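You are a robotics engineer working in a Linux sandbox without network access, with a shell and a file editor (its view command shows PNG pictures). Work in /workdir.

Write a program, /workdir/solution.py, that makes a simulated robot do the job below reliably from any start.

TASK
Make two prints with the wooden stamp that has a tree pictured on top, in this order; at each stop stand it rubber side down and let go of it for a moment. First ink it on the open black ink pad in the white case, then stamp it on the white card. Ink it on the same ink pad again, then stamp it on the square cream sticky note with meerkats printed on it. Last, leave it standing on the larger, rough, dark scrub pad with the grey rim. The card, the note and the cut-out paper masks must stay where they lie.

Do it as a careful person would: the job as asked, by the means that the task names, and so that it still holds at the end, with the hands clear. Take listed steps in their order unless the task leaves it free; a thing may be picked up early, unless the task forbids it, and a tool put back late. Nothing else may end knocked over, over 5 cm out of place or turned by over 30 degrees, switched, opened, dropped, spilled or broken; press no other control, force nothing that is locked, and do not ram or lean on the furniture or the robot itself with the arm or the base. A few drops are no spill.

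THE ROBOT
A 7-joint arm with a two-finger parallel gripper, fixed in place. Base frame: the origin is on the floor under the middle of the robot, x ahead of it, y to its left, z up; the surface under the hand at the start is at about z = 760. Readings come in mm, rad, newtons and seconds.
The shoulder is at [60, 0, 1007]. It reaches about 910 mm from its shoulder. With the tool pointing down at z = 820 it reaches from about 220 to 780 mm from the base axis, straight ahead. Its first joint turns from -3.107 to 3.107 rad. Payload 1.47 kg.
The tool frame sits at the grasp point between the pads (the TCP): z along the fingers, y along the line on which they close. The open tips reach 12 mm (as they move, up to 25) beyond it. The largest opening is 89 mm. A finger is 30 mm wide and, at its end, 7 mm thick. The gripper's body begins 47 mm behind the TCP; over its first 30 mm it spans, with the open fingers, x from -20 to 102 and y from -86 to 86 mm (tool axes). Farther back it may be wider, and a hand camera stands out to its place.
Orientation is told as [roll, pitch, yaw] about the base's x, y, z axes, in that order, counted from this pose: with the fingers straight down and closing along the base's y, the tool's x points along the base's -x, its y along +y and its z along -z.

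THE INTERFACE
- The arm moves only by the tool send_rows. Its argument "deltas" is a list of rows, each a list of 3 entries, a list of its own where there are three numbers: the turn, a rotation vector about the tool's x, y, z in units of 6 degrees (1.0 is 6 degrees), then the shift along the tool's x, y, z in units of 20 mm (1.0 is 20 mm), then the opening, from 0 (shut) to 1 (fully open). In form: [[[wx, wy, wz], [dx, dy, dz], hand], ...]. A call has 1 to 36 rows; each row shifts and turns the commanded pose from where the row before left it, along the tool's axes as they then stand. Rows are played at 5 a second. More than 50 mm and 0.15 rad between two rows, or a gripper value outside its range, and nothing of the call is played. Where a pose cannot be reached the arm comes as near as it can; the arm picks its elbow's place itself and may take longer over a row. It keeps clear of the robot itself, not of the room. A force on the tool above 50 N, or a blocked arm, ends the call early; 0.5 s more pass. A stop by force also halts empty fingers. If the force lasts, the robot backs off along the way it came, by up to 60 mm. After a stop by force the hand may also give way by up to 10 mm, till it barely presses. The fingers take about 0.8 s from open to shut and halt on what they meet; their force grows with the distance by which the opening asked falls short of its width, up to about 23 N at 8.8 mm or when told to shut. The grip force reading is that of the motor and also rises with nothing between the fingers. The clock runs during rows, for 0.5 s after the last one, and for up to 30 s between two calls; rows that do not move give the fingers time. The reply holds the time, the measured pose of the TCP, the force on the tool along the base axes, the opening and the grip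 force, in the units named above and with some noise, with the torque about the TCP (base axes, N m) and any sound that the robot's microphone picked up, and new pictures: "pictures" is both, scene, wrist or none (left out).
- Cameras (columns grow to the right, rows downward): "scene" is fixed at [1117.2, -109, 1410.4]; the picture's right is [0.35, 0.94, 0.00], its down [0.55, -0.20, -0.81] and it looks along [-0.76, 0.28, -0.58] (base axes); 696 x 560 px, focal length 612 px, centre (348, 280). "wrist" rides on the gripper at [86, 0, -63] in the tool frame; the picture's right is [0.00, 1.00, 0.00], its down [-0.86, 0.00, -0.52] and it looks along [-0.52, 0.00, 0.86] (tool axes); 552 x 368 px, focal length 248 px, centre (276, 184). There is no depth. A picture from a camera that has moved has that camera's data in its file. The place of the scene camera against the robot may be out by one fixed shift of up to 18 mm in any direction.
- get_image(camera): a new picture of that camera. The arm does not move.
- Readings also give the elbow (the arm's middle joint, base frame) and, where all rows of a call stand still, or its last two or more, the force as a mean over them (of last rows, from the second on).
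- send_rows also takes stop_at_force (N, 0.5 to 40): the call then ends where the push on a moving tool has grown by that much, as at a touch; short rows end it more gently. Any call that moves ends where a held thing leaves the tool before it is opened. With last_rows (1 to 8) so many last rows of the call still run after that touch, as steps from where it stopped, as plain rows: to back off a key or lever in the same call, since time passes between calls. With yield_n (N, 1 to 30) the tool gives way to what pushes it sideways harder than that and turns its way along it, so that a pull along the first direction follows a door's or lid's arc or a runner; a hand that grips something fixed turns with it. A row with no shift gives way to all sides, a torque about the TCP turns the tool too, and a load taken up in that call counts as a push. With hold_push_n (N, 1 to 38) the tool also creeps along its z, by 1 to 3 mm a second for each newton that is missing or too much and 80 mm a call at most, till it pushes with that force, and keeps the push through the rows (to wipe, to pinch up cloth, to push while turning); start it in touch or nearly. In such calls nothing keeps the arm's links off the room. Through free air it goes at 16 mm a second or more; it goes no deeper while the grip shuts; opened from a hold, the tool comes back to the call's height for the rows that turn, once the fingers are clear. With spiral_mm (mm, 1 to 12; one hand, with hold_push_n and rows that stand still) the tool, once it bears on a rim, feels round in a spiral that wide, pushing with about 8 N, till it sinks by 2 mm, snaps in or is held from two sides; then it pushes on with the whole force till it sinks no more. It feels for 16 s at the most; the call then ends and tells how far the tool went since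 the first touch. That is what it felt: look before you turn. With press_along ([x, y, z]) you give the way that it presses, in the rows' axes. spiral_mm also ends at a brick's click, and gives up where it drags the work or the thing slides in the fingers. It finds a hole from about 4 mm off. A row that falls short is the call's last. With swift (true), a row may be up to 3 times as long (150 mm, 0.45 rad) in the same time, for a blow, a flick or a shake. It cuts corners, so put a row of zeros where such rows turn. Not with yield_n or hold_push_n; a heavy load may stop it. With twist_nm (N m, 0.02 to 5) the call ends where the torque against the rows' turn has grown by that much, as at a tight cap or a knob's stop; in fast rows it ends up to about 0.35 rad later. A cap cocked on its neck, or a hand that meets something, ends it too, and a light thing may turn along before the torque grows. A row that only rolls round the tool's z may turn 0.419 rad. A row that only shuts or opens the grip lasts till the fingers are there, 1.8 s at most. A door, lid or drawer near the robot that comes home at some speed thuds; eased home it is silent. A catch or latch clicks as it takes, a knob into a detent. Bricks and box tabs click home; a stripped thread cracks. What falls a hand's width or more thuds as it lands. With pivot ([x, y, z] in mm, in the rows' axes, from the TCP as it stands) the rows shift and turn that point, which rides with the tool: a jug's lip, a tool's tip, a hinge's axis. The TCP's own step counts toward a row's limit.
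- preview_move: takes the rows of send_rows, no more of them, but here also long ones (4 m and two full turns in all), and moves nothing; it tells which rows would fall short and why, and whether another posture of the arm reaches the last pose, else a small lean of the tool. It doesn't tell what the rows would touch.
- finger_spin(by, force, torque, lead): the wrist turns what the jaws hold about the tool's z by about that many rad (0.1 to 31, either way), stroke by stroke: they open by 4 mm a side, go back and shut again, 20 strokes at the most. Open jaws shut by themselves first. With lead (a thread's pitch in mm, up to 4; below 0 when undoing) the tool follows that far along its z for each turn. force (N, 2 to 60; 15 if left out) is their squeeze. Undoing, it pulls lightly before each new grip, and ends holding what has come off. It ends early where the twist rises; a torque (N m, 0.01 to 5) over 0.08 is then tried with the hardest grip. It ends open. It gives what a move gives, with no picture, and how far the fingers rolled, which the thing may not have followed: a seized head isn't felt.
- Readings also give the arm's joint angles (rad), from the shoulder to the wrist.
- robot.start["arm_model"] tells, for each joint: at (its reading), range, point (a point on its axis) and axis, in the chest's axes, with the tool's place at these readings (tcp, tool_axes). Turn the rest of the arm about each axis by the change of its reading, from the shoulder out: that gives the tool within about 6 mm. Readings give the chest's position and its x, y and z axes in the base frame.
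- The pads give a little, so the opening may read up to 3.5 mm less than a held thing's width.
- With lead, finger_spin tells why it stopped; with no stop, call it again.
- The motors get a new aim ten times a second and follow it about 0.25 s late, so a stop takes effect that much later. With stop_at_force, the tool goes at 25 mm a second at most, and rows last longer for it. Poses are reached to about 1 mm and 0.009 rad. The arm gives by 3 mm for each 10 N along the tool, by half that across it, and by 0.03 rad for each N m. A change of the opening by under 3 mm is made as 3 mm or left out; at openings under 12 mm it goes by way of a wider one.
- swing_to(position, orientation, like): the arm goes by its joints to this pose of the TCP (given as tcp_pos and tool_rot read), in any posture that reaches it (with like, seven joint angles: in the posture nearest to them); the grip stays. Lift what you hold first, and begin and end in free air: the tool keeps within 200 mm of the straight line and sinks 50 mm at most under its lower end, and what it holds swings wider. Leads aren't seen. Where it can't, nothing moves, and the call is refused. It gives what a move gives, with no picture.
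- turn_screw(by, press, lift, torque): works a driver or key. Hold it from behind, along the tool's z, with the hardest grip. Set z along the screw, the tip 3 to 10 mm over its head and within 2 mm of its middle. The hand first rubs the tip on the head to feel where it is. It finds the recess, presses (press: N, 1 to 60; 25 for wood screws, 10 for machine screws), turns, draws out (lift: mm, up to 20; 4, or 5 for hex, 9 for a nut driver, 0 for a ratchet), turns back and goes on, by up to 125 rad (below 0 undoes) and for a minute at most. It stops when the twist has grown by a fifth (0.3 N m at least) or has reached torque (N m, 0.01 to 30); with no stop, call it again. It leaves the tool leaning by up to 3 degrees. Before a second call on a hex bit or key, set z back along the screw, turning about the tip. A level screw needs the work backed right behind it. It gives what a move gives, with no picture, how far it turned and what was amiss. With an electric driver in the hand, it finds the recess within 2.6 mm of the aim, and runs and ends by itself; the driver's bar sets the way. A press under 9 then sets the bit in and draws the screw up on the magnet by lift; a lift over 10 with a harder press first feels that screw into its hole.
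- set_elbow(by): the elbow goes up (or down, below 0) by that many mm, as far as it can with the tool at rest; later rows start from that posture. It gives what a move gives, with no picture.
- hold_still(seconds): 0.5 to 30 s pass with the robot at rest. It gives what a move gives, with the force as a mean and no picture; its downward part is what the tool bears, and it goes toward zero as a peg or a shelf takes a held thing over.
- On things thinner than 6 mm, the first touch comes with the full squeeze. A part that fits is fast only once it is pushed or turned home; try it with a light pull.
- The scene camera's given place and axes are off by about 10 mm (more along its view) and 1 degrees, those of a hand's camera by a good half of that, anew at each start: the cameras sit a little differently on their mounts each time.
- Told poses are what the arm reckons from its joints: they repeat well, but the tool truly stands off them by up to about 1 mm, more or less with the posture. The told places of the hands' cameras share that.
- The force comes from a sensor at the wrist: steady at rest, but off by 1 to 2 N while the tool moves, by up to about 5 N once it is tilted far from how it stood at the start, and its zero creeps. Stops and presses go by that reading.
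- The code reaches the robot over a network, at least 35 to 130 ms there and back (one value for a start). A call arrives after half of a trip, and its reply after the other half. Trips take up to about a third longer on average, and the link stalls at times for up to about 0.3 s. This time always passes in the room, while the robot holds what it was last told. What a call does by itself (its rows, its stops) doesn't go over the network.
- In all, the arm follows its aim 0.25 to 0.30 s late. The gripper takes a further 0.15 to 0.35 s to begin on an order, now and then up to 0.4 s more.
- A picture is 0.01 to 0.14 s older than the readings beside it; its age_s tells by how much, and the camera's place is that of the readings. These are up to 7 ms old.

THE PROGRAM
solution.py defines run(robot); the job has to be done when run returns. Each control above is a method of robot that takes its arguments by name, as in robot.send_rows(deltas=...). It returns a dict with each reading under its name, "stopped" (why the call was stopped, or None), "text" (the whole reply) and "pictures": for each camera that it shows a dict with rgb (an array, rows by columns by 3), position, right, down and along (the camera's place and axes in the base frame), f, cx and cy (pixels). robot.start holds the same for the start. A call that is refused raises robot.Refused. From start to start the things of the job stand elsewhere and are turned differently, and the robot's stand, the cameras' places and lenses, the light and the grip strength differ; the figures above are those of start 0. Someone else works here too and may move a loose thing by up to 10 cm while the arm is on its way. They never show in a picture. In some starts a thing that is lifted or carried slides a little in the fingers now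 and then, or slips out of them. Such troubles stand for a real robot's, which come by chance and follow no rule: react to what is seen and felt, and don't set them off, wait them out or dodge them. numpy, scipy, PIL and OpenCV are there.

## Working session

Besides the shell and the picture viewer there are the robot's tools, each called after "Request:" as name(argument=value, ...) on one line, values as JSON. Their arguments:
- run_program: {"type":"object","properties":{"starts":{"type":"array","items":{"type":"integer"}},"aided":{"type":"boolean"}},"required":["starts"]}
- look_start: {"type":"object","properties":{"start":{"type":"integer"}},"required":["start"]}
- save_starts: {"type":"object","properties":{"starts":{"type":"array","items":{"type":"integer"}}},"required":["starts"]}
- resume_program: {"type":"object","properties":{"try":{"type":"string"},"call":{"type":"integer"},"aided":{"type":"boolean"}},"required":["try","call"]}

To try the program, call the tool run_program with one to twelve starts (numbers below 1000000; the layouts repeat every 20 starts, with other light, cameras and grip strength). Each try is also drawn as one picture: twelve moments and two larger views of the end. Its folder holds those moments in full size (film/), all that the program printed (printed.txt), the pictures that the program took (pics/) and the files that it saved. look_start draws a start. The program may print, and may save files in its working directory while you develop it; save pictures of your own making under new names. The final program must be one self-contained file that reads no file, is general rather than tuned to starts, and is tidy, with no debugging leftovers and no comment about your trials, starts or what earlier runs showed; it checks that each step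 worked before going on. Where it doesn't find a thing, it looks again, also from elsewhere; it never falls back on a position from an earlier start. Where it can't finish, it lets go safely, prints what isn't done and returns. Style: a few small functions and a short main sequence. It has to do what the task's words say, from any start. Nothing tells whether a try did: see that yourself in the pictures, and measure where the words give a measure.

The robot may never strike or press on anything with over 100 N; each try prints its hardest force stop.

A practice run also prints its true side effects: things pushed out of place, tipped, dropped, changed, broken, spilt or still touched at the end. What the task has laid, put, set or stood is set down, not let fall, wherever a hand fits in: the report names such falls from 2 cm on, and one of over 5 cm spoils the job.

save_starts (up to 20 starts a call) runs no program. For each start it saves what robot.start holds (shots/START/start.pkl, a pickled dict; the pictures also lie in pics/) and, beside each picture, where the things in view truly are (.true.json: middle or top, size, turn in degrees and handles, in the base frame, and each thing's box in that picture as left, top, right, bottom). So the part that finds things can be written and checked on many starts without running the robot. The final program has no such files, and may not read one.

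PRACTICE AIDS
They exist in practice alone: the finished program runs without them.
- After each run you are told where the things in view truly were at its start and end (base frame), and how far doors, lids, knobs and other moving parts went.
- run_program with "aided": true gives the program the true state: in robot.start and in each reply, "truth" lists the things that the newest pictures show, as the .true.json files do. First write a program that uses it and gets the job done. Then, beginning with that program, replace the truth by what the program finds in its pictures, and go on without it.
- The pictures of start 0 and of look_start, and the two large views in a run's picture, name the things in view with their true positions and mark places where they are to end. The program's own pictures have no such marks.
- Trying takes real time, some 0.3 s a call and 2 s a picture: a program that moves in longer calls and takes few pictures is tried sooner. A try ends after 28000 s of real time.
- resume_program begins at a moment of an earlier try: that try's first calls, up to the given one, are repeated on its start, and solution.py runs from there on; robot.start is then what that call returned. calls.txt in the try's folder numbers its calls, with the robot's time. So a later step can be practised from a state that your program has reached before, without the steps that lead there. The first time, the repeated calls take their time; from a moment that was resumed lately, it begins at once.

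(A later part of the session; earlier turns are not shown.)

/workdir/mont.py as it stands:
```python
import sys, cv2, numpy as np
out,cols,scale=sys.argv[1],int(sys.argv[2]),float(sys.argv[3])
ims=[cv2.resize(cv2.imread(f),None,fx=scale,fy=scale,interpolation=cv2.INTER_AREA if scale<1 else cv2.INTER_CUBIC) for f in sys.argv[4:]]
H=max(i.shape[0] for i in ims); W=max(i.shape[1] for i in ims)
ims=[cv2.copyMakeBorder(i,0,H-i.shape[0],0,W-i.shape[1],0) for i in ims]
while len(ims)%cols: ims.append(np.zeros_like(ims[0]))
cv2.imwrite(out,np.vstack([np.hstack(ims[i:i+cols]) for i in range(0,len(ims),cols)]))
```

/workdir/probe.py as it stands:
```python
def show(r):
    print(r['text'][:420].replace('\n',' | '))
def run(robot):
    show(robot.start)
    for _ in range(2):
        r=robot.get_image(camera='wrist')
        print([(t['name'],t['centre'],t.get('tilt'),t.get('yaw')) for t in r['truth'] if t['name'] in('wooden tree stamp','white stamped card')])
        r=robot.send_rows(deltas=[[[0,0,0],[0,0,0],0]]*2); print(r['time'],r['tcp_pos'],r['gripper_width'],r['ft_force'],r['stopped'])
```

Request:
resume_program(try="033_start3004", call=76, aided=true)

```text
start 3004: the program ran to its end; ended at 114 s after 4 calls; force stops 0; side effects: tree stamp is still touched; picture: runs/035_start3004/film.png
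truly, at the start (base frame, mm): wooden tree stamp middle [319.0, 142.0, 772.0], turned -4.0 degrees; black ink pad middle [693.0, 188.0, 777.0], turned -84.0 degrees; white stamped card middle [559.0, 405.0, 763.0], its own corners [[508.0, 469.0, 763.0], [508.0, 342.0, 763.0], [610.0, 342.0, 763.0], [610.0, 469.0, 763.0]], 100% lying open; stamped sticky note middle [538.0, 257.0, 765.0], its own corners [[500.0, 295.0, 763.0], [501.0, 219.0, 763.0], [576.0, 219.0, 768.0], [575.0, 295.0, 768.0]], 100% lying open; stamp scrub pad middle [283.0, 284.0, 767.0], turned -74.0 degrees; flat meerkat mask middle [524.0, 369.0, 764.0], its own corners [[510.0, 403.0, 764.0], [510.0, 335.0, 763.0], [549.0, 357.0, 764.0], [551.0, 368.0, 764.0]], 100% lying open; curled spare mask middle [510.0, 155.0, 764.0], its own corners [[495.0, 189.0, 763.0], [496.0, 121.0, 763.0], [534.0, 143.0, 767.0], [537.0, 154.0, 767.0]], 100% lying open; curled spare mask middle [581.0, 181.0, 764.0], its own corners [[574.0, 218.0, 764.0], [558.0, 153.0, 764.0], [603.0, 164.0, 766.0], [608.0, 174.0, 766.0]], 100% lying open; grid paper pad middle [617.0, 329.0, 761.0], turned -90.0 degrees; meerkat stamp middle [692.0, 444.0, 783.0], turned -87.0 degrees
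truly, at the end (base frame, mm): wooden tree stamp middle [557.0, 409.0, 790.0], turned -1.0 degrees; white stamped card middle [559.0, 405.0, 763.0], its own corners [[508.0, 469.0, 763.0], [508.0, 342.0, 763.0], [610.0, 342.0, 763.0], [610.0, 469.0, 763.0]], 100% lying open; stamped sticky note middle [538.0, 257.0, 765.0], its own corners [[500.0, 295.0, 763.0], [501.0, 219.0, 763.0], [576.0, 219.0, 768.0], [575.0, 295.0, 768.0]], 100% lying open; stamp scrub pad middle [283.0, 284.0, 767.0], turned -74.0 degrees; flat meerkat mask middle [524.0, 369.0, 764.0], its own corners [[510.0, 403.0, 764.0], [510.0, 335.0, 763.0], [549.0, 357.0, 764.0], [551.0, 368.0, 764.0]], 100% lying open; grid paper pad middle [617.0, 329.0, 761.0], turned -90.0 degrees; meerkat stamp middle [692.0, 444.0, 783.0], turned -87.0 degrees; large acrylic block middle [698.0, 439.0, 771.0], turned -86.0 degrees; curled spare mask middle [581.0, 181.0, 764.0], its own corners [[574.0, 218.0, 764.0], [559.0, 153.0, 764.0], [603.0, 164.0, 766.0], [608.0, 174.0, 766.0]], 100% lying open; curled spare mask middle [510.0, 155.0, 764.0], its own corners [[495.0, 189.0, 763.0], [496.0, 121.0, 763.0], [534.0, 143.0, 767.0], [537.0, 154.0, 767.0]], 100% lying open; ink pad lid middle [693.0, 188.0, 767.0], turned -84.0 degrees; long acrylic block middle [880.0, 410.0, 768.0], turned -87.0 degrees; grass cling stamp middle [876.0, 290.0, 762.0], turned -84.0 degrees
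time: 111.6 | tcp_pos: [553.2, 409.0, 808.8] | tool_rot: [-0.003, 0.265, 3.124] | ft_force: [-0.2, 0.2, -0.1] | ft_torque: [-0.02, -0.01, -0.01] | gripper_width: 35.7 | gripper_force: 27.5 | joint angles: [0.696, 0.635, 0.044, 1.684, -0.335, 0.651, 0.995] | elbow: [224.1, 140.0, 1211.9] | joints allow a turn about the tool's z of: [2.793, -4.363] | chest position: [-0.1, -0.1, 1007.2] | chest axes: [[1.0, 0.0, 0.0], [0.0, 1.0, 0.0], [0.0,
[('wooden tree stamp', [557.0, 409.0, 790.0], 1, -1.0), ('white stamped card', [559.0, 405.0, 763.0], None, None)]
112.8 [553.2, 409.1, 808.7] 35.7 [-0.2, 0.1, -0.1] None
[('wooden tree stamp', [557.0, 409.0, 790.0], 1, -1.0), ('white stamped card', [559.0, 405.0, 763.0], None, None)]
113.9 [553.2, 409.0, 808.7] 35.7 [-0.1, 0.2, 0.0] None
```

```bash
cd /workdir && cp solution.py probe.py && cp solution_033.py solution.py
```

```text
(no output)
```

```bash
cd /workdir && cat part_act.py
```

```text
# ---------------------------------------------------------------- moving

# The hand points down; its camera side faces `heading`, and the fingers lean that way by `lean`.
Pose = namedtuple("Pose", "point heading lean")


class Setback(Exception):
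    """A step did not work and may be tried again."""


class Stuck(Exception):
    """A step has failed too often."""


def wrapped(angle):
    return (angle + np.pi) % (2 * np.pi) - np.pi


def polar(point):
    """Distance and bearing from the shoulder."""
    x, y, _ = point - SHOULDER
    return np.hypot(x, y), np.arctan2(y, x)


def ahead(heading):
    return turned(heading)[:, 0]


def gap(a, b):
    return np.linalg.norm((a - b)[:2])


def at_height(place, z):
    return place._replace(point=np.array([*place.point[:2], z]))


def moved(place, offset):
    return place._replace(point=place.point + offset)


def tool_axes(pose):
    return Rotation.from_euler("yz", [-pose.lean, pose.heading]).as_matrix() @ np.diag([1.0, -1.0, -1.0])


def path(start, end, step):
    """Poses from `start` to `end`, round the shoulder, in steps that fit one row each."""
    ends = []
    for pose in (start, end):
        reach, bearing = polar(pose.point)
        ends.append(np.array([reach, bearing, pose.point[2], wrapped(pose.heading - bearing), pose.lean]))
    out, swing, rise, twist, lean = ends[1] - ends[0]
    length = np.linalg.norm([out, swing * max(ends[0][0], ends[1][0]), rise])
    count = int(max(length, np.hypot(swing + twist, lean) * 300) / step) + 1
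    return [Pose(SHOULDER + reach * ahead(bearing) + z * UP, bearing + twist, lean)
            for reach, bearing, z, twist, lean in np.linspace(*ends, count + 1)[1:]]


class Hand:
    """The arm, its gripper and its camera. `aim` is the pose that was last commanded."""

    def __init__(self, robot):
        self.robot, self.reply = robot, robot.start
        self.opening, self.shift, self.aim = FULL_OPENING, np.zeros(3), self.pose()
        self.failed_grips = []

    def frame(self):
        turn = Rotation.from_euler("xyz", self.reply["tool_rot"]).as_matrix()
        return np.array(self.reply["tcp_pos"]), turn @ FINGERS_DOWN

    def pose(self):
        tcp, tool = self.frame()
        return Pose(tcp, np.arctan2(tool[0, 1], -tool[1, 1]), np.arcsin(tool[2, 0]))

    def holding(self):
        return self.opening == 0 and self.reply["gripper_width"] > 18 and "left the tool" not in self.reply["text"]

    def has_failed(self, grip):
        return any(gap(grip.point, old.point) < 15 and abs(wrapped(grip.heading - old.heading)) < 0.3
                   for old in self.failed_grips)

    def rows(self, poses, step):
        rows, last = [], self.aim
        for goal in poses:
            for pose in path(last, goal, step):
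                axes = tool_axes(last)
                turn = Rotation.from_matrix(axes.T @ tool_axes(pose)).as_rotvec(degrees=True)
                shift = (pose.point - last.point) @ axes
                rows.append([(turn / 6).tolist(), (shift / 20).tolist(), self.opening / FULL_OPENING])
                last = pose
        return rows

    def still(self, count):
        return [[[0, 0, 0], [0, 0, 0], self.opening / FULL_OPENING]] * count

    def can_reach(self, *poses):
        """Whether the arm could follow these poses from where it is."""
        return "would fall short" not in self.robot.preview_move(deltas=self.rows(poses, 200))["text"]

    def play(self, rows, end, **options):
        """Send rows that lead to the pose `end`; False if they ended early."""
        for first in range(0, len(rows), 36):
            self.reply = self.robot.send_rows(deltas=rows[first:first + 36], **options)
            if self.reply["stopped"] or any(news in self.reply["text"] for news in ("a touch in row", "out of reach")):
                self.aim = self.pose()
                return False
        self.aim = end
        return True

    def move(self, *poses, step=35):
        """Go through free air and come to rest."""
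        if not self.play(self.rows(poses, step) + self.still(1), poses[-1]):
            raise Setback(f"the arm {self.reply['stopped'] or 'fell short of its aim'}")
        if np.linalg.norm(self.frame()[0] - self.aim.point) > 2.5:
            self.play(self.still(2), self.aim)

    def feel(self, pose, step):
        """Go slowly toward the pose; True if something was touched first."""
        return not self.play(self.rows([pose], step), pose, stop_at_force=3)

    def ease_down(self, pose):
        """Creep down to the pose, or to the lightest touch, and take the load off again at once."""
        step = max(0.8, np.linalg.norm(pose.point - self.aim.point) / 30)
        rows = self.rows([pose], step) + self.rows([moved(self.aim, 2 * UP)], 5)
        self.play(rows, moved(pose, 2 * UP), stop_at_force=1.8, last_rows=1)

    def push(self, depth):
        """Aim this much lower and rest; returns the upward force on the tool."""
        pose = moved(self.aim, -depth * UP)
        self.play(self.rows([pose], 5) + self.still(3), pose)
        return self.reply["ft_force"][2]

    def rise(self, z):
        if self.aim.point[2] < z - 1:
            self.move(at_height(self.aim, z), step=15)

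    def grip(self, opening):
        if opening != self.opening:
            self.opening = opening
            self.play(self.still(3), self.aim)

    def swing(self, pose):
        """Go to a pose by the joints, into the plain posture with the elbow up; False if that failed."""
        angles = Rotation.from_matrix(tool_axes(pose) @ FINGERS_DOWN).as_euler("xyz")
        try:
            self.reply = self.robot.swing_to(position=pose.point.tolist(), orientation=angles.tolist(),
                                             like=[float(polar(pose.point)[1]), 0, 0, 2, 0, 1, 0])
        except self.robot.Refused:
            return False
        self.aim = self.pose() if self.reply["stopped"] else pose
        return not self.reply["stopped"]

    def raise_elbow(self):
        """Bring the elbow back up if it has wandered to one side."""
        side = np.cross(UP, ahead(polar(self.aim.point)[1]))
        if abs((self.reply["elbow"] - SHOULDER) @ side) > 80:
            self.reply = self.robot.set_elbow(by=150)

    def picture(self, camera):
        return self.robot.get_image(camera=camera)["pictures"][camera]

    def view(self):
        """What the hand camera sees past the fingers."""
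        view, (tcp, tool) = View(self.picture("wrist"), self.shift), self.frame()
        half = self.reply["gripper_width"] / 2
        tip = 15 + 13 * np.sqrt(max(0, 1 - half / 44.4))
        profile = ((-1, tip), (11, tip), (-1, -35), (32, -35))
        finger = np.array([(x, half + y, z) for x in (-18, 19) for y, z in profile])
        for side in (1, -1):
            view.hide(tcp + (finger * [1, side, 1]) @ tool.T)
        return view


# ---------------------------------------------------------------- finding things

def hide_stamp(view, stamp):
    box = np.array([(x, y, z) for x in (-23, 23) for y in (-21, 21) for z in (-27, 1)])
    view.hide(stamp.point + box @ turned(stamp.yaw).T)


def see_stamp(view, near, radius):
    """The upright tree stamp on a close picture, or None; it may stand on the table or on a pad."""
    for top in (near[2], STAMP.top, STAMP.top + 13, STAMP.top + 26):
        rough = detect(view, STAMP, np.array([*near[:2], top]), radius)
        stamp = fit_stamp(view, rough) if rough.score > 0.5 else rough
        if stamp.score > 0.88 and STAMP.top - 14 < stamp.point[2] < STAMP.top + 40:
            return at_height(stamp, max(stamp.point[2], STAMP.top))
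    return None


def see_face(view, thing, near, radius, least_seen=0.8):
    """A pad or a paper on a close picture, or None."""
    spot = detect(view, thing, near, radius, least_seen)
    return spot if spot.score > 0.64 else None


def outward_pose(reach, bearing, z):
    bearing = np.clip(bearing, -2.3, 2.3)
    return Pose(SHOULDER + reach * ahead(bearing) + z * UP, bearing, LEAN)


def viewpoint(point, height=150):
    reach, bearing = polar(point)
    return outward_pose(np.clip(reach - 30, 290, 735), bearing, point[2] + height)


class Finder:
    """Finds things, and remembers where each was last seen."""

    def __init__(self, hand):
        self.hand, self.last, self.released = hand, {}, None
        scene = View(hand.robot.start["pictures"]["scene"])
        for thing in (STAMP, INK, CARD, NOTE, SCRUB):
            self.last.update({thing: point for point in self.spotted(scene, thing, SHOULDER, 850, 0.6)})

    @staticmethod
    def spotted(view, thing, centre, radius, least_score):
        spot = detect(view, thing, np.array([*centre[:2], thing.top]), radius)
        return [spot.point] if spot.score > least_score else []

    def note_release(self):
        """The stamp has left the hand here, on purpose or not."""
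        self.last[STAMP] = self.released = np.array([*self.hand.aim.point[:2], STAMP.top])

    def tipped(self, view):
        """The stamp if it lies tipped. Without its tree it looks like others, so only near where it left the hand."""
        stamp = None if self.released is None else see_tipped(view, self.released, 170)
        if stamp and not any(gap(stamp.point, self.last[pad]) < 90 for pad in PADS if pad in self.last):
            return at_height(stamp, TABLE + 1 + half_height(stamp.rest))
        return stamp

    def middle(self):
        """The bearing of the things seen so far, or else of the hand."""
        return polar(np.mean(list(self.last.values()) or [self.hand.aim.point], axis=0))[1]

    def look_from(self, pose, thing):
        """A view from this pose. White on white needs a picture without glare, and the exposure varies."""
        hand = self.hand
        hand.grip(FULL_OPENING)
        hand.rise(min(pose.point[2], TABLE + 110))
        hand.play(hand.rows([pose], 35) + hand.still(3), pose)
        hand.raise_elbow()
        views = [hand.view()]
        while thing in PAPERS and views[-1].glare > 0.06 and len(views) < 10:
            hand.play(hand.still(1), hand.aim)
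            views.append(hand.view())
        return min(views, key=lambda view: view.glare)

    def guesses(self, thing):
        """Places worth a close look: the last one, what the fixed camera sees, what a sweep of the table shows."""
        if thing in self.last:
            yield self.last[thing]
        yield from self.spotted(View(self.hand.picture("scene")), thing, SHOULDER, 850, 0.6)
        for bearing in self.middle() + np.array([0, 0.7, -0.7, 1.4, -1.4]):
            for reach in (680, 450):
                view = self.look_from(outward_pose(reach, bearing, TABLE + 240), thing)
                if thing is STAMP and (tipped := self.tipped(view)):
                    yield tipped.point
                yield from self.spotted(view, thing, self.hand.aim.point, 350, 0.5)

    def find(self, thing, stamp=None):
        """Where the thing is now, from a close look straight at it; `stamp` may hide a part of it."""
        for point in self.guesses(thing):
            for height in (150, 150, 110, 85) if thing in PAPERS else (150, 150, 110):
                view = self.look_from(viewpoint(point, height), thing)
                if stamp:
                    hide_stamp(view, stamp)
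                if thing is STAMP:
                    spot = see_stamp(view, point, 130) or self.tipped(view)
                else:
                    spot = see_face(view, thing, point, 130)
                if spot and gap(spot.point, point) < 45:
                    self.last[thing] = spot.point
                    return spot
                point = spot.point if spot else point
        raise Setback(f"the {thing.name} is not to be seen")


# ---------------------------------------------------------------- handling the stamp

def grip_pose(foot, heading, lean):
    """The hand round a stamp that stands at `foot`, with the lowest corner of the fingers 7 mm up."""
    height = 7 + 23 * np.cos(lean) + 15 * np.sin(lean)
    return Pose(foot + height * UP - (height - 18) * np.tan(lean) * ahead(heading), heading, lean)


def foot_of(stamp):
    return stamp.point - STAMP_HEIGHT * UP


def square_headings(spot):
    """The headings along the spot's edges that the wrist can take, the most outward one first."""
    twist = lambda heading: abs(wrapped(heading - polar(spot.point)[1]))
    return sorted((h for h in spot.yaw + np.arange(4) * np.pi / 2 if twist(h) < 2.8), key=twist)


def carry_pose(point, heading, lean):
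    return grip_pose(np.array([*point[:2], CARRY_HEIGHT]), heading, lean)


def leeway(pose):
    """Poses a little nearer, farther and lower, so that the arm never works at the limit of its reach."""
    return [moved(pose, out * ahead(polar(pose.point)[1]) - 4 * UP) for out in (-18, 8)]


def place_heading(hand, goal, lean, *before):
    """A heading with which the arm can set the stamp on the goal, if possible square to it; or None."""
    best, *others = square_headings(goal)
    for heading in (best, polar(goal.point)[1], *others):
        over, down = carry_pose(goal.point, heading, lean), grip_pose(goal.point, heading, lean)
        if hand.can_reach(*before, moved(over, -55 * ahead(heading)), over, *leeway(down)):
            return heading
    return None


def plan_grip(hand, stamp, goal):
    """A grip on the stamp that has not failed before, and with which the arm also reaches the goal."""
    for lean, heading in product(GRIP_LEANS, square_headings(stamp)):
        grip = grip_pose(foot_of(stamp), heading, lean)
        way = (moved(grip, 40 * UP), *leeway(grip), moved(grip, 20 * UP))
        if not hand.has_failed(grip) and hand.can_reach(*way) and place_heading(hand, goal, lean, *way) is not None:
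            return grip
    raise Setback("the arm cannot reach both the stamp and its goal")


def hover(hand, stamp, heading, lean):
    """Bring the open hand just above the stamp, and return the stamp's place as seen from there."""
    hand.grip(CLEAR_OPENING)
    hand.move(moved(grip_pose(foot_of(stamp), heading, lean), 38 * UP))
    seen = see_stamp(hand.view(), stamp.point, 30)
    if seen is None or gap(seen.point, stamp.point) > 12:
        raise Setback("the stamp is no longer under the hand")
    return seen


def pick_up(hand, stamp, grip):
    """Take the stamp and lift it. Returns its top in the tool frame, and its turn against the heading."""
    stamp = hover(hand, stamp, grip.heading, grip.lean)
    grip = grip_pose(foot_of(stamp), grip.heading + wrapped(4 * (stamp.yaw - grip.heading)) / 4, grip.lean)
    hand.move(moved(grip, 26 * UP))
    if hand.feel(grip, 8):
        hand.failed_grips.append(grip)
        raise Setback("the fingers did not get down beside the stamp")
    hand.grip(0)
    if not 32 < hand.reply["gripper_width"] < 44:
        hand.grip(CLEAR_OPENING)
        raise Setback("the fingers did not close on the stamp's sides")
    hand.rise(carry_pose(stamp.point, grip.heading, grip.lean).point[2])
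    return (stamp.point - grip.point) @ tool_axes(grip), stamp.yaw - grip.heading


def stamp_in_hand(hand, view, held):
    """Where the held stamp is; it may have slid down since it was taken."""
    if not hand.holding():
        raise Setback("the stamp slipped out of the fingers")
    tcp, tool = hand.frame()
    expected = Spot(tcp + tool @ held[0], hand.aim.heading + held[1], 1.0)
    for slide in (0, 6, 12):
        seen = fit_stamp(view, moved(expected, -slide * UP))
        if seen.score > 0.8 and np.linalg.norm(seen.point - expected.point) < 22:
            return seen
    return expected


def look_again(hand, pad, goal, over, held):
    """Look at the pad from close by, past the held stamp. Returns `goal` if it is still there, else its new place."""
    for back in (55, 0):
        hand.move(moved(over, -back * ahead(over.heading)), step=25)
        view = hand.view()
        hide_stamp(view, stamp_in_hand(hand, view, held))
        seen = goal if see_face(view, pad, goal.point, 6, 0.35) else see_face(view, pad, goal.point, 110, 0.35)
        if seen:
            return seen
    raise Setback(f"the {pad.name} is no longer where it was")


def carry(hand, thing, goal, held):
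    """Bring the stamp over the thing, and return the thing's place."""
    for _ in range(4):
        heading = place_heading(hand, goal, hand.aim.lean)
        if heading is None:
            break
        over = carry_pose(goal.point, heading, hand.aim.lean)
        seen = look_again(hand, thing, goal, over, held) if thing in PADS else goal
        if seen is goal:
            hand.move(over, step=25)
            return goal
        goal = seen
    raise Setback(f"the {thing.name} could not be reached")


def set_down(hand, point, held, on_pad):
    """Lower the stamp onto the point and let go. It must not bear on paper while held, as that drags the paper."""
    offset = point - foot_of(stamp_in_hand(hand, hand.view(), held))
    if offset[2] < -14:
        hand.move(moved(hand.aim, offset + 12 * UP), step=10)
        offset = point - foot_of(stamp_in_hand(hand, hand.view(), held))
    hand.ease_down(moved(hand.aim, offset + (-6 if on_pad else 1) * UP))
    hand.grip(CLEAR_OPENING)
    hand.rise(hand.aim.point[2] + 34)


def transfer(hand, finder, stamp, thing, goal):
    """Carry the stamp onto the thing; if that proves impossible on the way, put it back."""
    grip = plan_grip(hand, stamp, goal)
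    try:
        held = pick_up(hand, stamp, grip)
        try:
            point, on_pad = carry(hand, thing, goal, held).point, thing in PADS
        except Setback:
            if not hand.holding():
                raise
            point, on_pad = foot_of(stamp), False
            hand.move(carry_pose(point, grip.heading, grip.lean), step=25)
        set_down(hand, point, held, on_pad)
    finally:
        finder.note_release()


def centred_pose(middle, heading, lean):
    """The hand with the stamp's middle between its fingertips."""
    pose = Pose(middle, heading, lean)
    return moved(pose, -21 * tool_axes(pose)[:, 2])


def plan_roll(hand, stamp, scrub, goal):
    """Poses to take a tipped stamp, lift it, bring it over a pad and lower it, turned nearer to upright.

    The last turn ends on the goal, the others on the scrub pad. Where no turn is in reach, it is only moved there.
    """
    leans = ROLL_LEANS[0], min(ROLL_LEANS[0] + np.arccos(stamp.rest[2, 2]), ROLL_LEANS[1])
    if stamp.rest is UPSIDE_DOWN:
        ways = [(heading, *leans, scrub) for heading in square_headings(stamp)]
    else:
        ways = [(stamp.yaw, *leans, pad) for pad in (goal, scrub)]
    ways += [(heading, lean, lean, scrub) for lean, heading in product(GRIP_LEANS, square_headings(stamp))]
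    for (heading, lean, new_lean, pad), twist in product(ways, (1.2, -1.2, 0.6, -0.6)):
        take, lift = (centred_pose(at_height(stamp, z).point, heading, lean) for z in (stamp.point[2], ROLL_HEIGHT))
        over, lower = (centred_pose(at_height(pad, z).point, polar(pad.point)[1] + twist, new_lean)
                       for z in (ROLL_HEIGHT, pad.point[2] + 8))
        if not hand.has_failed(take) and hand.can_reach(lift, *leeway(take), lift, over, *leeway(lower)):
            return take, lift, over, lower
    raise Setback("the tipped stamp is out of reach")


def roll(hand, finder, stamp, goal):
    """Turn a tipped stamp toward upright, by a quarter turn at most."""
    take, lift, over, lower = plan_roll(hand, stamp, finder.find(SCRUB, stamp), goal)
    hand.grip(CLEAR_OPENING + 6)
    hand.move(moved(lift, 15 * UP))
    if hand.feel(take, 5):
        hand.move(moved(hand.aim, 4 * UP))
    hand.grip(0)
    if not hand.holding():
        hand.failed_grips.append(take)
        raise Setback("the fingers missed the tipped stamp")
    try:
        hand.move(lift, step=15)
        hand.move(over, step=25)
        hand.feel(lower, 2)
        hand.grip(CLEAR_OPENING)
    finally:
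        finder.note_release()


def stands_on(stamp, goal):
    return stamp.rest is UPRIGHT and gap(stamp.point, goal.point) < 12 and abs((foot_of(stamp) - goal.point)[2]) < 10


def stand_on(hand, finder, thing, tries):
    """Look, and move the stamp, until it is seen standing free in the middle of the thing. Returns it, or None."""
    for left in range(tries, -1, -1):
        try:
            stamp = finder.find(STAMP)
            goal = finder.find(thing, stamp)
            if stands_on(stamp, goal):
                return stamp
            if left and stamp.rest is UPRIGHT:
                transfer(hand, finder, stamp, thing, goal)
            elif left and thing in PADS:
                roll(hand, finder, stamp, goal)
        except Setback as trouble:
            print(f"On the way to the {thing.name}: {trouble}.")
            let_go(hand)
    return None


def touch_pose(stamp, heading, lean):
    """The hand with the lowest edge of its shut fingers on the middle of the stamp's top."""
    pose = Pose(stamp.point, heading, lean)
    return moved(pose, -tool_axes(pose) @ FINGER_EDGE)


def press(hand, stamp):
    """Press the standing stamp down with the shut fingers, until the force is felt."""
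    heading = polar(stamp.point)[1]
    lean = next((lean for lean in GRIP_LEANS if hand.can_reach(*leeway(touch_pose(stamp, heading, lean)))), LEAN)
    touch = touch_pose(hover(hand, stamp, heading, lean), heading, lean)
    hand.grip(0)
    hand.move(moved(touch, 8 * UP))
    unloaded = hand.push(0)
    pressed = hand.feel(moved(touch, -8 * UP), 2) and any(hand.push(1.5) - unloaded > PRESS_FORCE for _ in range(6))
    hand.rise(touch.point[2] + 20)
    if not pressed:
        raise Setback("the fingers did not bear on the stamp")


def let_go(hand):
    """Set down whatever is held, open the fingers and draw the hand up."""
    if hand.holding():
        hand.feel(at_height(hand.aim, TABLE + 20), 2)
    hand.grip(max(hand.opening, CLEAR_OPENING))
    above = at_height(hand.aim, max(hand.aim.point[2], TABLE + 110))
    hand.play(hand.rows([above], 15), above)


# ---------------------------------------------------------------- the job

def get_ready(hand, finder):
    """Turn the hand camera outward over the table and calibrate it."""
    bearings = (finder.middle(), polar(hand.aim.point)[1])
    for bearing, reach in product(bearings, (580, 480)):
        if hand.swing(outward_pose(reach, bearing, TABLE + 200)):
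            break
    hand.shift = camera_shift([hand.picture("wrist"), hand.robot.start["pictures"]["wrist"]], *hand.frame())


def bring_to_pad(hand, finder, pad):
    stamp = stand_on(hand, finder, pad, 2 * TRIES)
    if stamp is None:
        raise Stuck(f"the stamp could not be stood on the {pad.name}")
    return stamp


def print_shows(finder, stamp):
    """Whether the paper bears a dark mark where this stamp stood."""
    view = finder.look_from(viewpoint(foot_of(stamp)), STAMP)
    light = view.face_on(view.layers, foot_of(stamp), turned(stamp.yaw), 20, 1.0)[..., LIGHT]
    return np.diff(np.percentile(light, [5, 70]))[0] > 0.25


def make_print(hand, finder, paper, next_pad):
    """Ink the stamp, press it on the paper, move it on and look at the print. After a mishap it is inked anew."""
    for _ in range(TRIES):
        try:
            press(hand, bring_to_pad(hand, finder, INK))
            stamp = stand_on(hand, finder, paper, 1)
            if stamp is None:
                continue
            press(hand, stamp)
        except Setback as trouble:
            print(f"While pressing: {trouble}.")
            let_go(hand)
            continue
        bring_to_pad(hand, finder, next_pad)
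        if print_shows(finder, stamp):
            return
        print(f"No print shows on the {paper.name}.")
    raise Stuck(f"no print could be made on the {paper.name}")


def run(robot):
    hand = Hand(robot)
    finder = Finder(hand)
    todo = ["the print on the card", "the print on the note", "the stamp's place on the scrub pad"]
    try:
        get_ready(hand, finder)
        for paper, next_pad in ((CARD, INK), (NOTE, SCRUB)):
            make_print(hand, finder, paper, next_pad)
            todo.pop(0)
        bring_to_pad(hand, finder, SCRUB)
        print("Both prints are made, and the stamp stands on the scrub pad.")
    except (Setback, Stuck, robot.Refused) as trouble:
        let_go(hand)
        print(f"Stopped: {trouble}. Not done or not confirmed: {', '.join(todo)}.")
```

```bash
cd /workdir && cat part_see.py
```

```text
"""Ink the tree stamp, print it on the white card and on the sticky note, and park it on the scrub pad.

Lengths are in mm and angles in rad, in the base frame unless said otherwise.
"""
from collections import namedtuple
from itertools import product

import cv2
import numpy as np
from scipy.optimize import least_squares
from scipy.spatial.transform import Rotation

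TABLE = 760.0
SHOULDER = np.array([60.0, 0.0, 0.0])
UP = np.array([0.0, 0.0, 1.0])
FINGERS_DOWN = np.diag([-1.0, 1.0, -1.0])
FULL_OPENING = 88.8
CLEAR_OPENING = 58.0
FINGER_EDGE = np.array([-15.0, 0.0, 25.0])
LEAN = np.radians(15)
GRIP_LEANS = np.radians([15, 24, 32, 0])
ROLL_LEANS = np.radians([-20, 55])
STAMP_HEIGHT = 25.0
CARRY_HEIGHT = TABLE + 42
ROLL_HEIGHT = TABLE + 68
PRESS_FORCE = 6.5
TRIES = 5

# The layers of a view: log brightness, two log colour ratios, and whether a pixel shows the room.
LIGHT, YELLOW, RED, SEEN = range(4)

# A thing is known by its top face: its size and height, the step in one layer across its edge,
# and the ranges of LIGHT, YELLOW and RED on it.
Thing = namedtuple("Thing", "name size top layer step colour")
STAMP = Thing("tree stamp", (40, 36), TABLE + 25, LIGHT, None, ((-1.0, 1), (0.12, 0.8), (-0.05, 0.35)))
INK = Thing("ink pad", (67, 88), TABLE + 26, LIGHT, -0.6, ((-5, -0.9), (-0.3, 0.3), (-0.2, 0.2)))
CARD = Thing("white card", (127, 102), TABLE + 3, LIGHT, 0.025, ((-0.45, 1), (-0.18, 0.13), (-0.12, 0.15)))
NOTE = Thing("sticky note", (76, 76), TABLE + 4, YELLOW, 0.04, ((-0.55, 1), (-0.08, 0.21), (-0.12, 0.16)))
SCRUB = Thing("scrub pad", (139, 94), TABLE + 14, LIGHT, -0.35, ((-2.0, -0.55), (-0.4, 0.1), (-0.2, 0.15)))
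PADS, PAPERS = (INK, SCRUB), (CARD, NOTE)

# The tree on the stamp, in mm from the middle of its top: the crown, then strokes with their widths.
CROWN = [(-15.2, 6.6), (-13.5, 8.6), (-10, 10.7), (-5, 12.2), (0, 12.6), (5, 12.2), (10, 10.7), (13.5, 8.6),
         (15.2, 6.6), (14, 5.6), (-14, 5.6)]
STROKES = [([(-0.1, -12.5), (0.7, -9.5), (0.9, -7), (0.4, -4)], 1.1),
           ([(0.4, -4), (-1.2, -0.5), (-3.6, 2.4), (-6.8, 5.6)], 0.9),
           ([(0.4, -4), (2.2, -0.3), (4.3, 2.7), (7, 5.6)], 0.7),
           ([(-1.1, 0), (-0.3, 5.6)], 0.45),
           ([(-7.4, -12.7), (7.2, -12.7)], 0.45)]

# The stamp's body about its middle: the rubber, and the grooved block in two convex halves.
RUBBER = [(side * x, y, z) for x, y in ((9, -15.7), (17.8, 6.3), (11.5, 12), (4, 14.7))
          for side in (-1, 1) for z in (-10.7, -13.1)]
BLOCK = [[(x * (21 - groove), y * (18.9 - groove), z) for x in (-1, 1) for y in (-1, 1)
          for z, groove in ((face, 0), (3, 1.6))] for face in (-8.7, 13.1)]

# How it stands, and how it may rest after a fall: on its back, or on a side or aslant
# with the tree facing along the yaw.
UPRIGHT, UPSIDE_DOWN = np.eye(3), np.diag([-1.0, 1.0, -1.0])
ON_SIDE, ASLANT = ([Rotation.from_euler("zy", angles, degrees=True).as_matrix()
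                    for angles in product((0, 90, 180, 270), tilts)] for tilts in ([90], [25, 40, 55]))
LYING = [UPSIDE_DOWN, *ON_SIDE]

# Edges of an open fingertip's outline as the hand camera sees it, and a point within it (tool frame).
FINGER_EDGES = np.array([[(16, 47, 12), (16, 51, 12)], [(12, 44.4, 11.2), (-11, 44.4, 11.2)],
                         [(-14.5, 44.4, 8), (-14.5, 44.4, -8)], [(16, 52, 10), (16, 52, -3)]])
FINGER_MIDDLE = np.array([4, 44.4, 0])

# Where a thing was seen: the middle of its top, or the very middle of a tipped stamp.
Spot = namedtuple("Spot", "point yaw score rest", defaults=[UPRIGHT])


# ---------------------------------------------------------------- seeing

def turned(yaw):
    return Rotation.from_rotvec(yaw * UP).as_matrix()


class View:
    """One picture, with the camera's geometry; `shift` corrects the camera's place along its own axes."""

    def __init__(self, picture, shift=(0, 0, 0)):
        axes = np.array([picture[k] for k in ("right", "down", "along")])
        lens = np.array([[picture["f"], 0, picture["cx"] - 0.5], [0, picture["f"], picture["cy"] - 0.5], [0, 0, 1]])
        self.focal, self.axes, self.matrix = picture["f"], axes, lens @ axes
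        self.origin = np.array(picture["position"]) + np.array(shift) @ axes
        self.glare = np.mean(np.min(picture["rgb"], axis=2) > 250)
        red, green, blue = cv2.split(np.log(np.asarray(picture["rgb"], np.float32) + 8))
        light = (red + green + blue) / 3
        light -= float(np.percentile(light, 85))
        self.layers = cv2.merge([light, (red + green) / 2 - blue, red - green, np.ones_like(light)])

    def project(self, points):
        rays = (points - self.origin) @ self.matrix.T
        return rays[..., :2] / rays[..., 2:]

    def sample(self, layer, points):
        """Values of a picture-sized array at a 2-D array of points in the room."""
        return cv2.remap(layer, self.project(points).astype(np.float32), None, cv2.INTER_LINEAR,
                         borderMode=cv2.BORDER_REPLICATE)

    def hide(self, points):
        """Mark what lies behind the hull of these points as unseen."""
        hull = cv2.convexHull(self.project(np.asarray(points, float)).astype(np.int32))
        self.layers[..., SEEN] *= cv2.fillConvexPoly(np.ones(self.layers.shape[:2], np.uint8), hull, 0)

    def pixel_size(self, point):
        return abs((point - self.origin) @ self.axes[2]) / self.focal

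    def smoothed(self, centre, cell):
        """The layers, blurred to suit a grid of this cell size around `centre`."""
        return cv2.GaussianBlur(self.layers, (0, 0), max(0.3, 0.6 * cell / self.pixel_size(centre)))

    def face_on(self, layers, centre, axes, half, cell):
        """The plane through `centre`, redrawn on a square grid along the first two of these axes."""
        steps = axes[:, :2] * cell
        corner = centre - steps @ [half, half] - self.origin
        return cv2.warpPerspective(layers, self.matrix @ np.column_stack([steps, corner]), (2 * half + 1,) * 2,
                                   flags=cv2.INTER_LINEAR | cv2.WARP_INVERSE_MAP)


def tree_drawing(cell, blur):
    """The flat part of the stamp's top, 1 on wood and 0 on the tree, and the place of each of its cells."""
    fine = 10
    canvas = np.ones((601, 601), np.float32)
    pixels = lambda points: np.round(np.array(points) * fine + 300).astype(np.int32)
    cv2.fillPoly(canvas, [pixels(CROWN)], 0)
    for points, width in STROKES:
        cv2.polylines(canvas, [pixels(points)], False, 0, max(1, int(width * fine) - 1))
    canvas = cv2.GaussianBlur(canvas, (0, 0), blur * fine)
    x, y = np.meshgrid(*(np.arange(-(half // cell), half // cell + 1) * cell for half in (17.5, 15.5)))
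    return canvas[pixels(y), pixels(x)], np.dstack([x, y, np.zeros_like(x)])


def coloured_like(thing, patch):
    """1 where the patch shows the thing's colour, else 0."""
    low, high = np.array([*thing.colour, (0.98, 2)], float).T
    return (cv2.inRange(patch, low, high) > 0).astype(np.float32)


def colour_share(thing, patch, cell):
    """For each place, the share of the thing's visible face that has the right colour."""
    seen = (patch[..., SEEN] > 0.98).astype(np.float32)
    box = tuple(int(0.9 * side / cell) | 1 for side in thing.size)
    return cv2.blur(coloured_like(thing, patch), box) / (cv2.blur(seen, box) + 0.01)


def outline_scores(thing, patch, cell, least_seen):
    """For each place, how well the four edges of the thing's face show around it (1 at best)."""
    value, seen = patch[..., thing.layer], patch[..., SEEN] > 0.98
    band, steps, shares = int(round(3 / cell + 0.01)), [], []
    for axis, across, length in ((1, *thing.size), (0, *thing.size[::-1])):
        both = (np.roll(seen, -band, axis) & np.roll(seen, band, axis)).astype(np.float32)
        step = np.tanh((np.roll(value, -band, axis) - np.roll(value, band, axis)) / thing.step) * both
        box = (1, int(0.9 * length / cell) | 1)[::2 * axis - 1]
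        step, both, half = cv2.blur(step, box), cv2.blur(both, box), int(round(across / 2 / cell))
        steps += [np.roll(step, half, axis), -np.roll(step, -half, axis)]
        shares += [np.roll(both, half, axis), np.roll(both, -half, axis)]
    steps, shares = np.array(steps), np.array(shares)
    mean = steps.sum(0) / np.maximum(shares.sum(0), 4 * least_seen)
    worst = ((steps + 0.05) / (shares + 0.05)).min(0)
    return mean * (0.5 + 0.5 * worst) * np.minimum(colour_share(thing, patch, cell) / 0.9, 1)


def tree_scores(patch, tree, cell):
    """For each place, the correlation with the tree on wood; faint or half hidden matches count less."""
    light, box = np.exp(patch[..., LIGHT]), tree.shape[::-1]
    padded = cv2.copyMakeBorder(light, *np.repeat(tree.shape, 2) // 2, cv2.BORDER_REPLICATE)
    spread = np.sqrt(np.maximum(cv2.blur(light ** 2, box) / cv2.blur(light, box) ** 2 - 1, 0))
    whole = cv2.blur(patch[..., SEEN], box) > 0.97
    wooden = np.minimum(colour_share(STAMP, patch, cell) / 0.6, 1)
    return cv2.matchTemplate(padded, tree, cv2.TM_CCOEFF_NORMED) * np.minimum(spread / 0.15, 1) * whole * wooden


def best_match(view, thing, centre, radius, cell, yaws, least_seen):
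    """The best place and turn for the thing within `radius` of `centre`, at the height of `centre`."""
    half = int((radius + max(thing.size) / 2 + 8) / cell)
    layers = view.smoothed(centre, cell)
    x, y = np.meshgrid(*[np.arange(-half, half + 1) * cell] * 2)
    tree = tree_drawing(cell, 0.8 * cell)[0]
    best = Spot(centre, 0.0, 0.0)
    for yaw in yaws:
        patch = view.face_on(layers, centre, turned(yaw), half, cell)
        scores = tree_scores(patch, tree, cell) if thing is STAMP else outline_scores(thing, patch, cell, least_seen)
        at = np.unravel_index(np.argmax(scores * (x ** 2 + y ** 2 <= radius ** 2)), scores.shape)
        if scores[at] > best.score:
            best = Spot(centre + turned(yaw) @ [x[at], y[at], 0], yaw, float(scores[at]))
    return best


def detect(view, thing, centre, radius, least_seen=0.8):
    """Search coarsely in every turn, then finely around the best match."""
    yaws = np.arange(0, 360, 12) if thing is STAMP else np.arange(0, 90 if thing is NOTE else 180, 5)
    coarse = best_match(view, thing, centre, radius, 2.0 if thing is STAMP else 3.0, np.radians(yaws), least_seen)
    return best_match(view, thing, coarse.point, 5, 1.0, coarse.yaw + np.radians(np.arange(-6, 7)), least_seen)


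def fit_stamp(view, guess):
    """Refine the place, height and turn of the stamp's top on a close picture."""
    pixel, sight = view.pixel_size(guess.point), guess.point - view.origin
    tree, grid = tree_drawing(0.35, 0.7 * pixel)
    light, probes = np.exp(view.layers[..., LIGHT]), np.diag([0.2, 0.2, 1, 0.01])

    def detail(image, blur):
        image = cv2.GaussianBlur(image, (0, 0), blur / 0.35) - cv2.GaussianBlur(image, (0, 0), 3 * blur / 0.35)
        return (image - image.mean()).ravel() / (np.linalg.norm(image - image.mean()) + 1e-6)

    def spot(change, score=0.0):
        return Spot(guess.point + [*change[:2], 0] + change[2] * sight / sight[2], guess.yaw + change[3], score)

    def misfit(change, blur, wanted):
        point, yaw, *_ = spot(change)
        return detail(view.sample(light, point + grid @ turned(yaw).T), blur) - wanted

    def slopes(change, *args):
        return np.array([(misfit(change + d, *args) - misfit(change - d, *args)) / (2 * d.sum()) for d in probes]).T

    change = np.zeros(4)
    for blur in (2.5, 1.2, 0.6):
        wanted = detail(tree, blur)
        fit = least_squares(misfit, change, slopes, x_scale=probes.diagonal(), max_nfev=20, args=(blur, wanted))
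        change = fit.x
    return spot(change, 1 - fit.cost)


def body_drawing(eye, axes, cell):
    """Where rubber and where wood would show of a stamp with these axes, seen from `eye` on its level plane."""
    side, fine = 2 * int(36 / cell) + 1, 4
    canvas = np.zeros((side * fine, side * fine, 2), np.float32)
    parts = [(RUBBER, (1, 0))] + [(half, (0, 1)) for half in BLOCK]
    for corners, material in parts[::1 if eye @ axes[:, 2] > -8 else -1]:
        rays = np.array(corners) @ axes.T - eye
        flat = (eye - rays * eye[2] / rays[:, 2:])[:, :2]
        cv2.fillConvexPoly(canvas, cv2.convexHull(((flat / cell + side / 2) * fine).astype(np.int32)), material)
    return cv2.split(cv2.resize(canvas, (side, side), interpolation=cv2.INTER_AREA))


def body_matches(view, centre, radius, cell, rests, yaws):
    """For each rest and yaw, the best place around `centre` for yellow wood with dark red rubber."""
    patch = view.face_on(view.smoothed(centre, cell), centre, UPRIGHT, int((radius + 36) / cell), cell)
    layers, wooden = list(cv2.split(patch)), coloured_like(STAMP, patch)
    for layer in (YELLOW, RED):  # Flatten the edges between backgrounds.
        level = float(np.percentile(view.layers[::4, ::4, layer], 85))
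        layers[layer] = np.maximum(layers[layer], level + 0.15 * (layers[layer] - level))
    for rest, yaw in product(rests, yaws):
        rubber, wood = body_drawing(view.origin - centre, turned(yaw) @ rest, cell)
        yellow = cv2.matchTemplate(layers[YELLOW], wood + 0.7 * rubber, cv2.TM_CCOEFF_NORMED)
        red = cv2.matchTemplate(layers[RED], 0.35 * wood + rubber, cv2.TM_CCOEFF_NORMED)
        darker = 0.25
        if rubber.sum() * cell ** 2 > 15:
            darker = cv2.matchTemplate(layers[LIGHT], wood / wood.sum() - rubber / rubber.sum(), cv2.TM_CCORR)
        scores = 0.35 * yellow + 0.5 * red + 0.3 * np.clip(darker, 0, 0.5, dtype=np.float32)
        scores *= np.minimum(cv2.matchTemplate(wooden, wood / wood.sum(), cv2.TM_CCORR) / 0.7, 1)
        _, score, _, at = cv2.minMaxLoc(scores)
        yield Spot(centre + np.append((np.array(at) - len(scores) // 2) * cell, 0), yaw, score, rest)


def slant_matches(view, middle):
    """For each slant and yaw that faces the camera, the best place for the tree on a stamp near `middle`."""
    layers, tree, eye = view.smoothed(middle, 1.0), tree_drawing(1.0, 0.8)[0], view.origin - middle
    for rest, yaw in product(ASLANT, np.radians(range(0, 360, 6))):
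        axes = turned(yaw) @ rest
        if eye @ axes[:, 2] > 0.3 * np.linalg.norm(eye):
            patch = view.face_on(layers, middle + STAMP_HEIGHT / 2 * axes[:, 2], axes, 27, 1.0)
            _, score, _, at = cv2.minMaxLoc(tree_scores(patch, tree, 1.0)[18:-18, 18:-18])
            yield Spot(middle + axes[:, :2] @ (np.array(at) - 9), yaw, score, rest)


def half_height(rest):
    return abs(rest[2]) @ [*STAMP.size, STAMP_HEIGHT] / 2


def see_tipped(view, near, radius):
    """A stamp that has tipped in any way, on the table or on a pad; or None."""
    best = lambda spots: max(spots, key=lambda spot: spot.score)
    rough = best(body_matches(view, near, radius, 2.0, [UPRIGHT, *LYING], np.radians(range(0, 360, 15))))
    slanted = best(slant_matches(view, rough.point))
    if slanted.score > 0.89:
        return slanted
    yaws = rough.yaw + np.radians([quarter + trim for quarter in range(0, 360, 90) for trim in range(-10, 11, 5)])
    sight, spots = rough.point - view.origin, []
    for ground, rest in product((TABLE + 1, SCRUB.top, INK.top), LYING):
        rise = ground + half_height(rest) - rough.point[2]
        spots += body_matches(view, rough.point + rise * sight / sight[2], 14, 1.0, [rest], yaws)
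    return best(spots) if best(spots).score > 0.745 else None


def camera_shift(pictures, tcp, tool):
    """How far the hand camera sits off its told place, from the outline of the open fingers.

    The pictures show different backgrounds; `tcp` and `tool` go with the first of them.
    """
    view = View(dict(pictures[0], rgb=np.max([p["rgb"] for p in pictures], axis=0)))
    light = cv2.GaussianBlur(np.exp(view.layers[..., LIGHT]), (0, 0), 0.8)
    inner, outer = [], []
    for side in ([1, 1, 1], [1, -1, 1]):
        middle = tcp + tool @ (FINGER_MIDDLE * side)
        for a, b in tcp + (FINGER_EDGES * side) @ tool.T:
            inward = np.cross(b - a, a - view.origin)
            inward *= 0.6 * np.sign(inward @ (middle - a)) / np.linalg.norm(inward)
            inner.append(np.linspace(a, b, 10) + inward)
            outer.append(np.linspace(a, b, 10) - inward)
    shift = np.zeros(3)
    for span, count in ((15, 31), (1.5, 13)):
        shifts = shift + np.array(np.meshgrid(*[np.linspace(-span, span, count)] * 3)).reshape(3, -1).T
        offsets = (shifts @ view.axes)[:, None]
        dark, bright = (view.sample(light, np.vstack(points) - offsets) for points in (inner, outer))
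        shift = shifts[np.argmax((bright - dark).mean(1))]
    return shift
```

```bash
cd /workdir && cmp solution.py solution_033.py && echo same && ls runs | tail -20 && sed -n 66,84p runs/033_start3004/calls.txt && echo && sed -n 56,70p runs/033_start3017/calls.txt && cat runs/033_start3004/printed.txt && cat part_dev.py part_res.py part_drop.py
```

```text
same
030_start62
030_start67
030_start73
030_start76
031_start73
032_start2025
033_start3001
033_start3002
033_start3004
033_start3005
033_start3007
033_start3010
033_start3011
033_start3013
033_start3015
033_start3016
033_start3017
033_start3019
034_start3004
035_start3004
66 98.3 s send_rows
67 100.8 s send_rows
68 100.9 s get_image
69 102.1 s send_rows
70 103.8 s send_rows
71 105.6 s send_rows
72 106.8 s send_rows
73 106.9 s preview_move
74 109.9 s send_rows
75 110.0 s get_image
76 112.2 s send_rows
77 113.2 s send_rows
78 113.3 s get_image
79 116.0 s send_rows
80 117.7 s send_rows
81 119.5 s send_rows
82 122.1 s send_rows
83 122.2 s get_image
84 123.9 s send_rows

56 82.0 s send_rows
57 83.7 s send_rows
58 85.5 s send_rows
59 86.7 s send_rows
60 86.8 s preview_move
61 89.8 s send_rows
62 89.9 s get_image
63 92.2 s send_rows
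64 93.2 s send_rows
65 93.3 s get_image
66 96.1 s send_rows
67 97.7 s send_rows
68 99.5 s send_rows
69 102.0 s send_rows
70 102.1 s get_image
On the way to the white card: the stamp slipped out of the fingers.
Both prints are made, and the stamp stands on the scrub pad.


import pickle as _pk, traceback as _tb, time as _tm
_L = []
class _R:
    def __init__(s, r): s._r = r; s.start = r.start; s.Refused = r.Refused; s.n = 0
    def __getattr__(s, name):
        f = getattr(s._r, name)
        def g(**k):
            try: o = f(**k)
            except s._r.Refused as e:
                _L.append(('refused', s.n, name, str(e))); raise
            s.n += 1
            _L.append(('call', s.n, name, k, {a: b for a, b in o.items() if a not in ('pictures',)}))
            return o
        return g
def _wrap(name):
    f = globals()[name]
    def g(*a, **k):
        o = f(*a, **k)
        _L.append(('fn', name, [x.name if isinstance(x, Thing) else tuple(x) if isinstance(x, tuple) else x for x in a if isinstance(x, (tuple, np.ndarray, int, float))], tuple(o) if isinstance(o, tuple) and not any(isinstance(x, tuple) for x in o) else repr(o)))
        return o
    globals()[name] = g
for _n in ('see_tipped', 'plan_roll', 'detect', 'fit_stamp', 'camera_shift', 'plan_grip', 'carry', 'stands_on', 'print_shows'):
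    if _n in globals(): _wrap(_n)
_play = Hand.play
def _p(self, *a, **k):
    o = _play(self, *a, **k); _L.append(('aim', tuple(self.aim), tuple(self.pose()))); return o
Hand.play = _p
_run = run
def run(robot):
    _L.clear(); _L.append(('start', {a: b for a, b in robot.start.items() if a != 'pictures'}))
    try: _run(_R(robot))
    finally: _pk.dump(_L, open('log.pkl', 'wb'))

def run(robot):
    hand = Hand(robot); hand.opening = CLEAR_OPENING
    hand.shift = np.array((-7, 2.25, 4.75) if hand.aim.point[1] < 120 else (8.25, 1.5, 8.0))
    robot.start.setdefault('pictures', {})['scene'] = hand.picture('scene')
    finder = Finder(hand); finder.note_release()
    print(stand_on(hand, finder, INK, 5))

_carry0 = carry
_drops = {'n': 0}
def carry(hand, thing, goal, held):
    rng = _drops.setdefault('rng', np.random.default_rng(int(abs(hand.robot.start['tcp_pos'][0]) * 10)))
    if thing in PAPERS and _drops['n'] < (2 if thing is CARD else 4):
        _drops['n'] += 1
        a = polar(hand.aim.point)[1] + np.pi + rng.uniform(-1.7, 1.7)
        edge = moved(hand.aim, ahead(a) * rng.uniform(42, 62) + 3 * UP); end = moved(edge, 50 * ahead(a))
        rows = hand.rows([edge], 25); hand.aim = edge; hand.opening = CLEAR_OPENING
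        hand.play(rows + hand.still(2), edge)
        hand.play(hand.still(3), edge)
        t = [t for t in hand.reply.get('truth', []) if t['name'] == 'wooden tree stamp']
        print('DROP', t and (t[0]['centre'], t[0]['tilt']))
        raise Setback('dropped')
    return _carry0(hand, thing, goal, held)
```

```bash
cd /workdir && python mont.py v/end33.png 4 0.55 $(for d in runs/033_start*; do ls $d/film/*.png | tail -1; done); ls runs/033_start3004 runs/033_start3004/pics | head -60
```

```text
runs/033_start3004:
calls.txt
film
film.png
pics
printed.txt
solution.py

runs/033_start3004/pics:
000_scene.json
000_scene.png
000_wrist.json
000_wrist.png
003_wrist.json
003_wrist.png
005_wrist.json
005_wrist.png
006_scene.json
006_scene.png
008_wrist.json
008_wrist.png
011_wrist.json
011_wrist.png
017_wrist.json
017_wrist.png
025_wrist.json
025_wrist.png
028_wrist.json
028_wrist.png
037_wrist.json
037_wrist.png
039_wrist.json
039_wrist.png
044_wrist.json
044_wrist.png
060_wrist.json
060_wrist.png
063_wrist.json
063_wrist.png
065_wrist.json
065_wrist.png
067_wrist.json
067_wrist.png
070_wrist.json
070_wrist.png
071_scene.json
071_scene.png
075_wrist.json
075_wrist.png
077_wrist.json
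077_wrist.png
083_wrist.json
083_wrist.png
092_wrist.json
092_wrist.png
095_wrist.json
095_wrist.png
101_wrist.json
101_wrist.png
104_wrist.json
```

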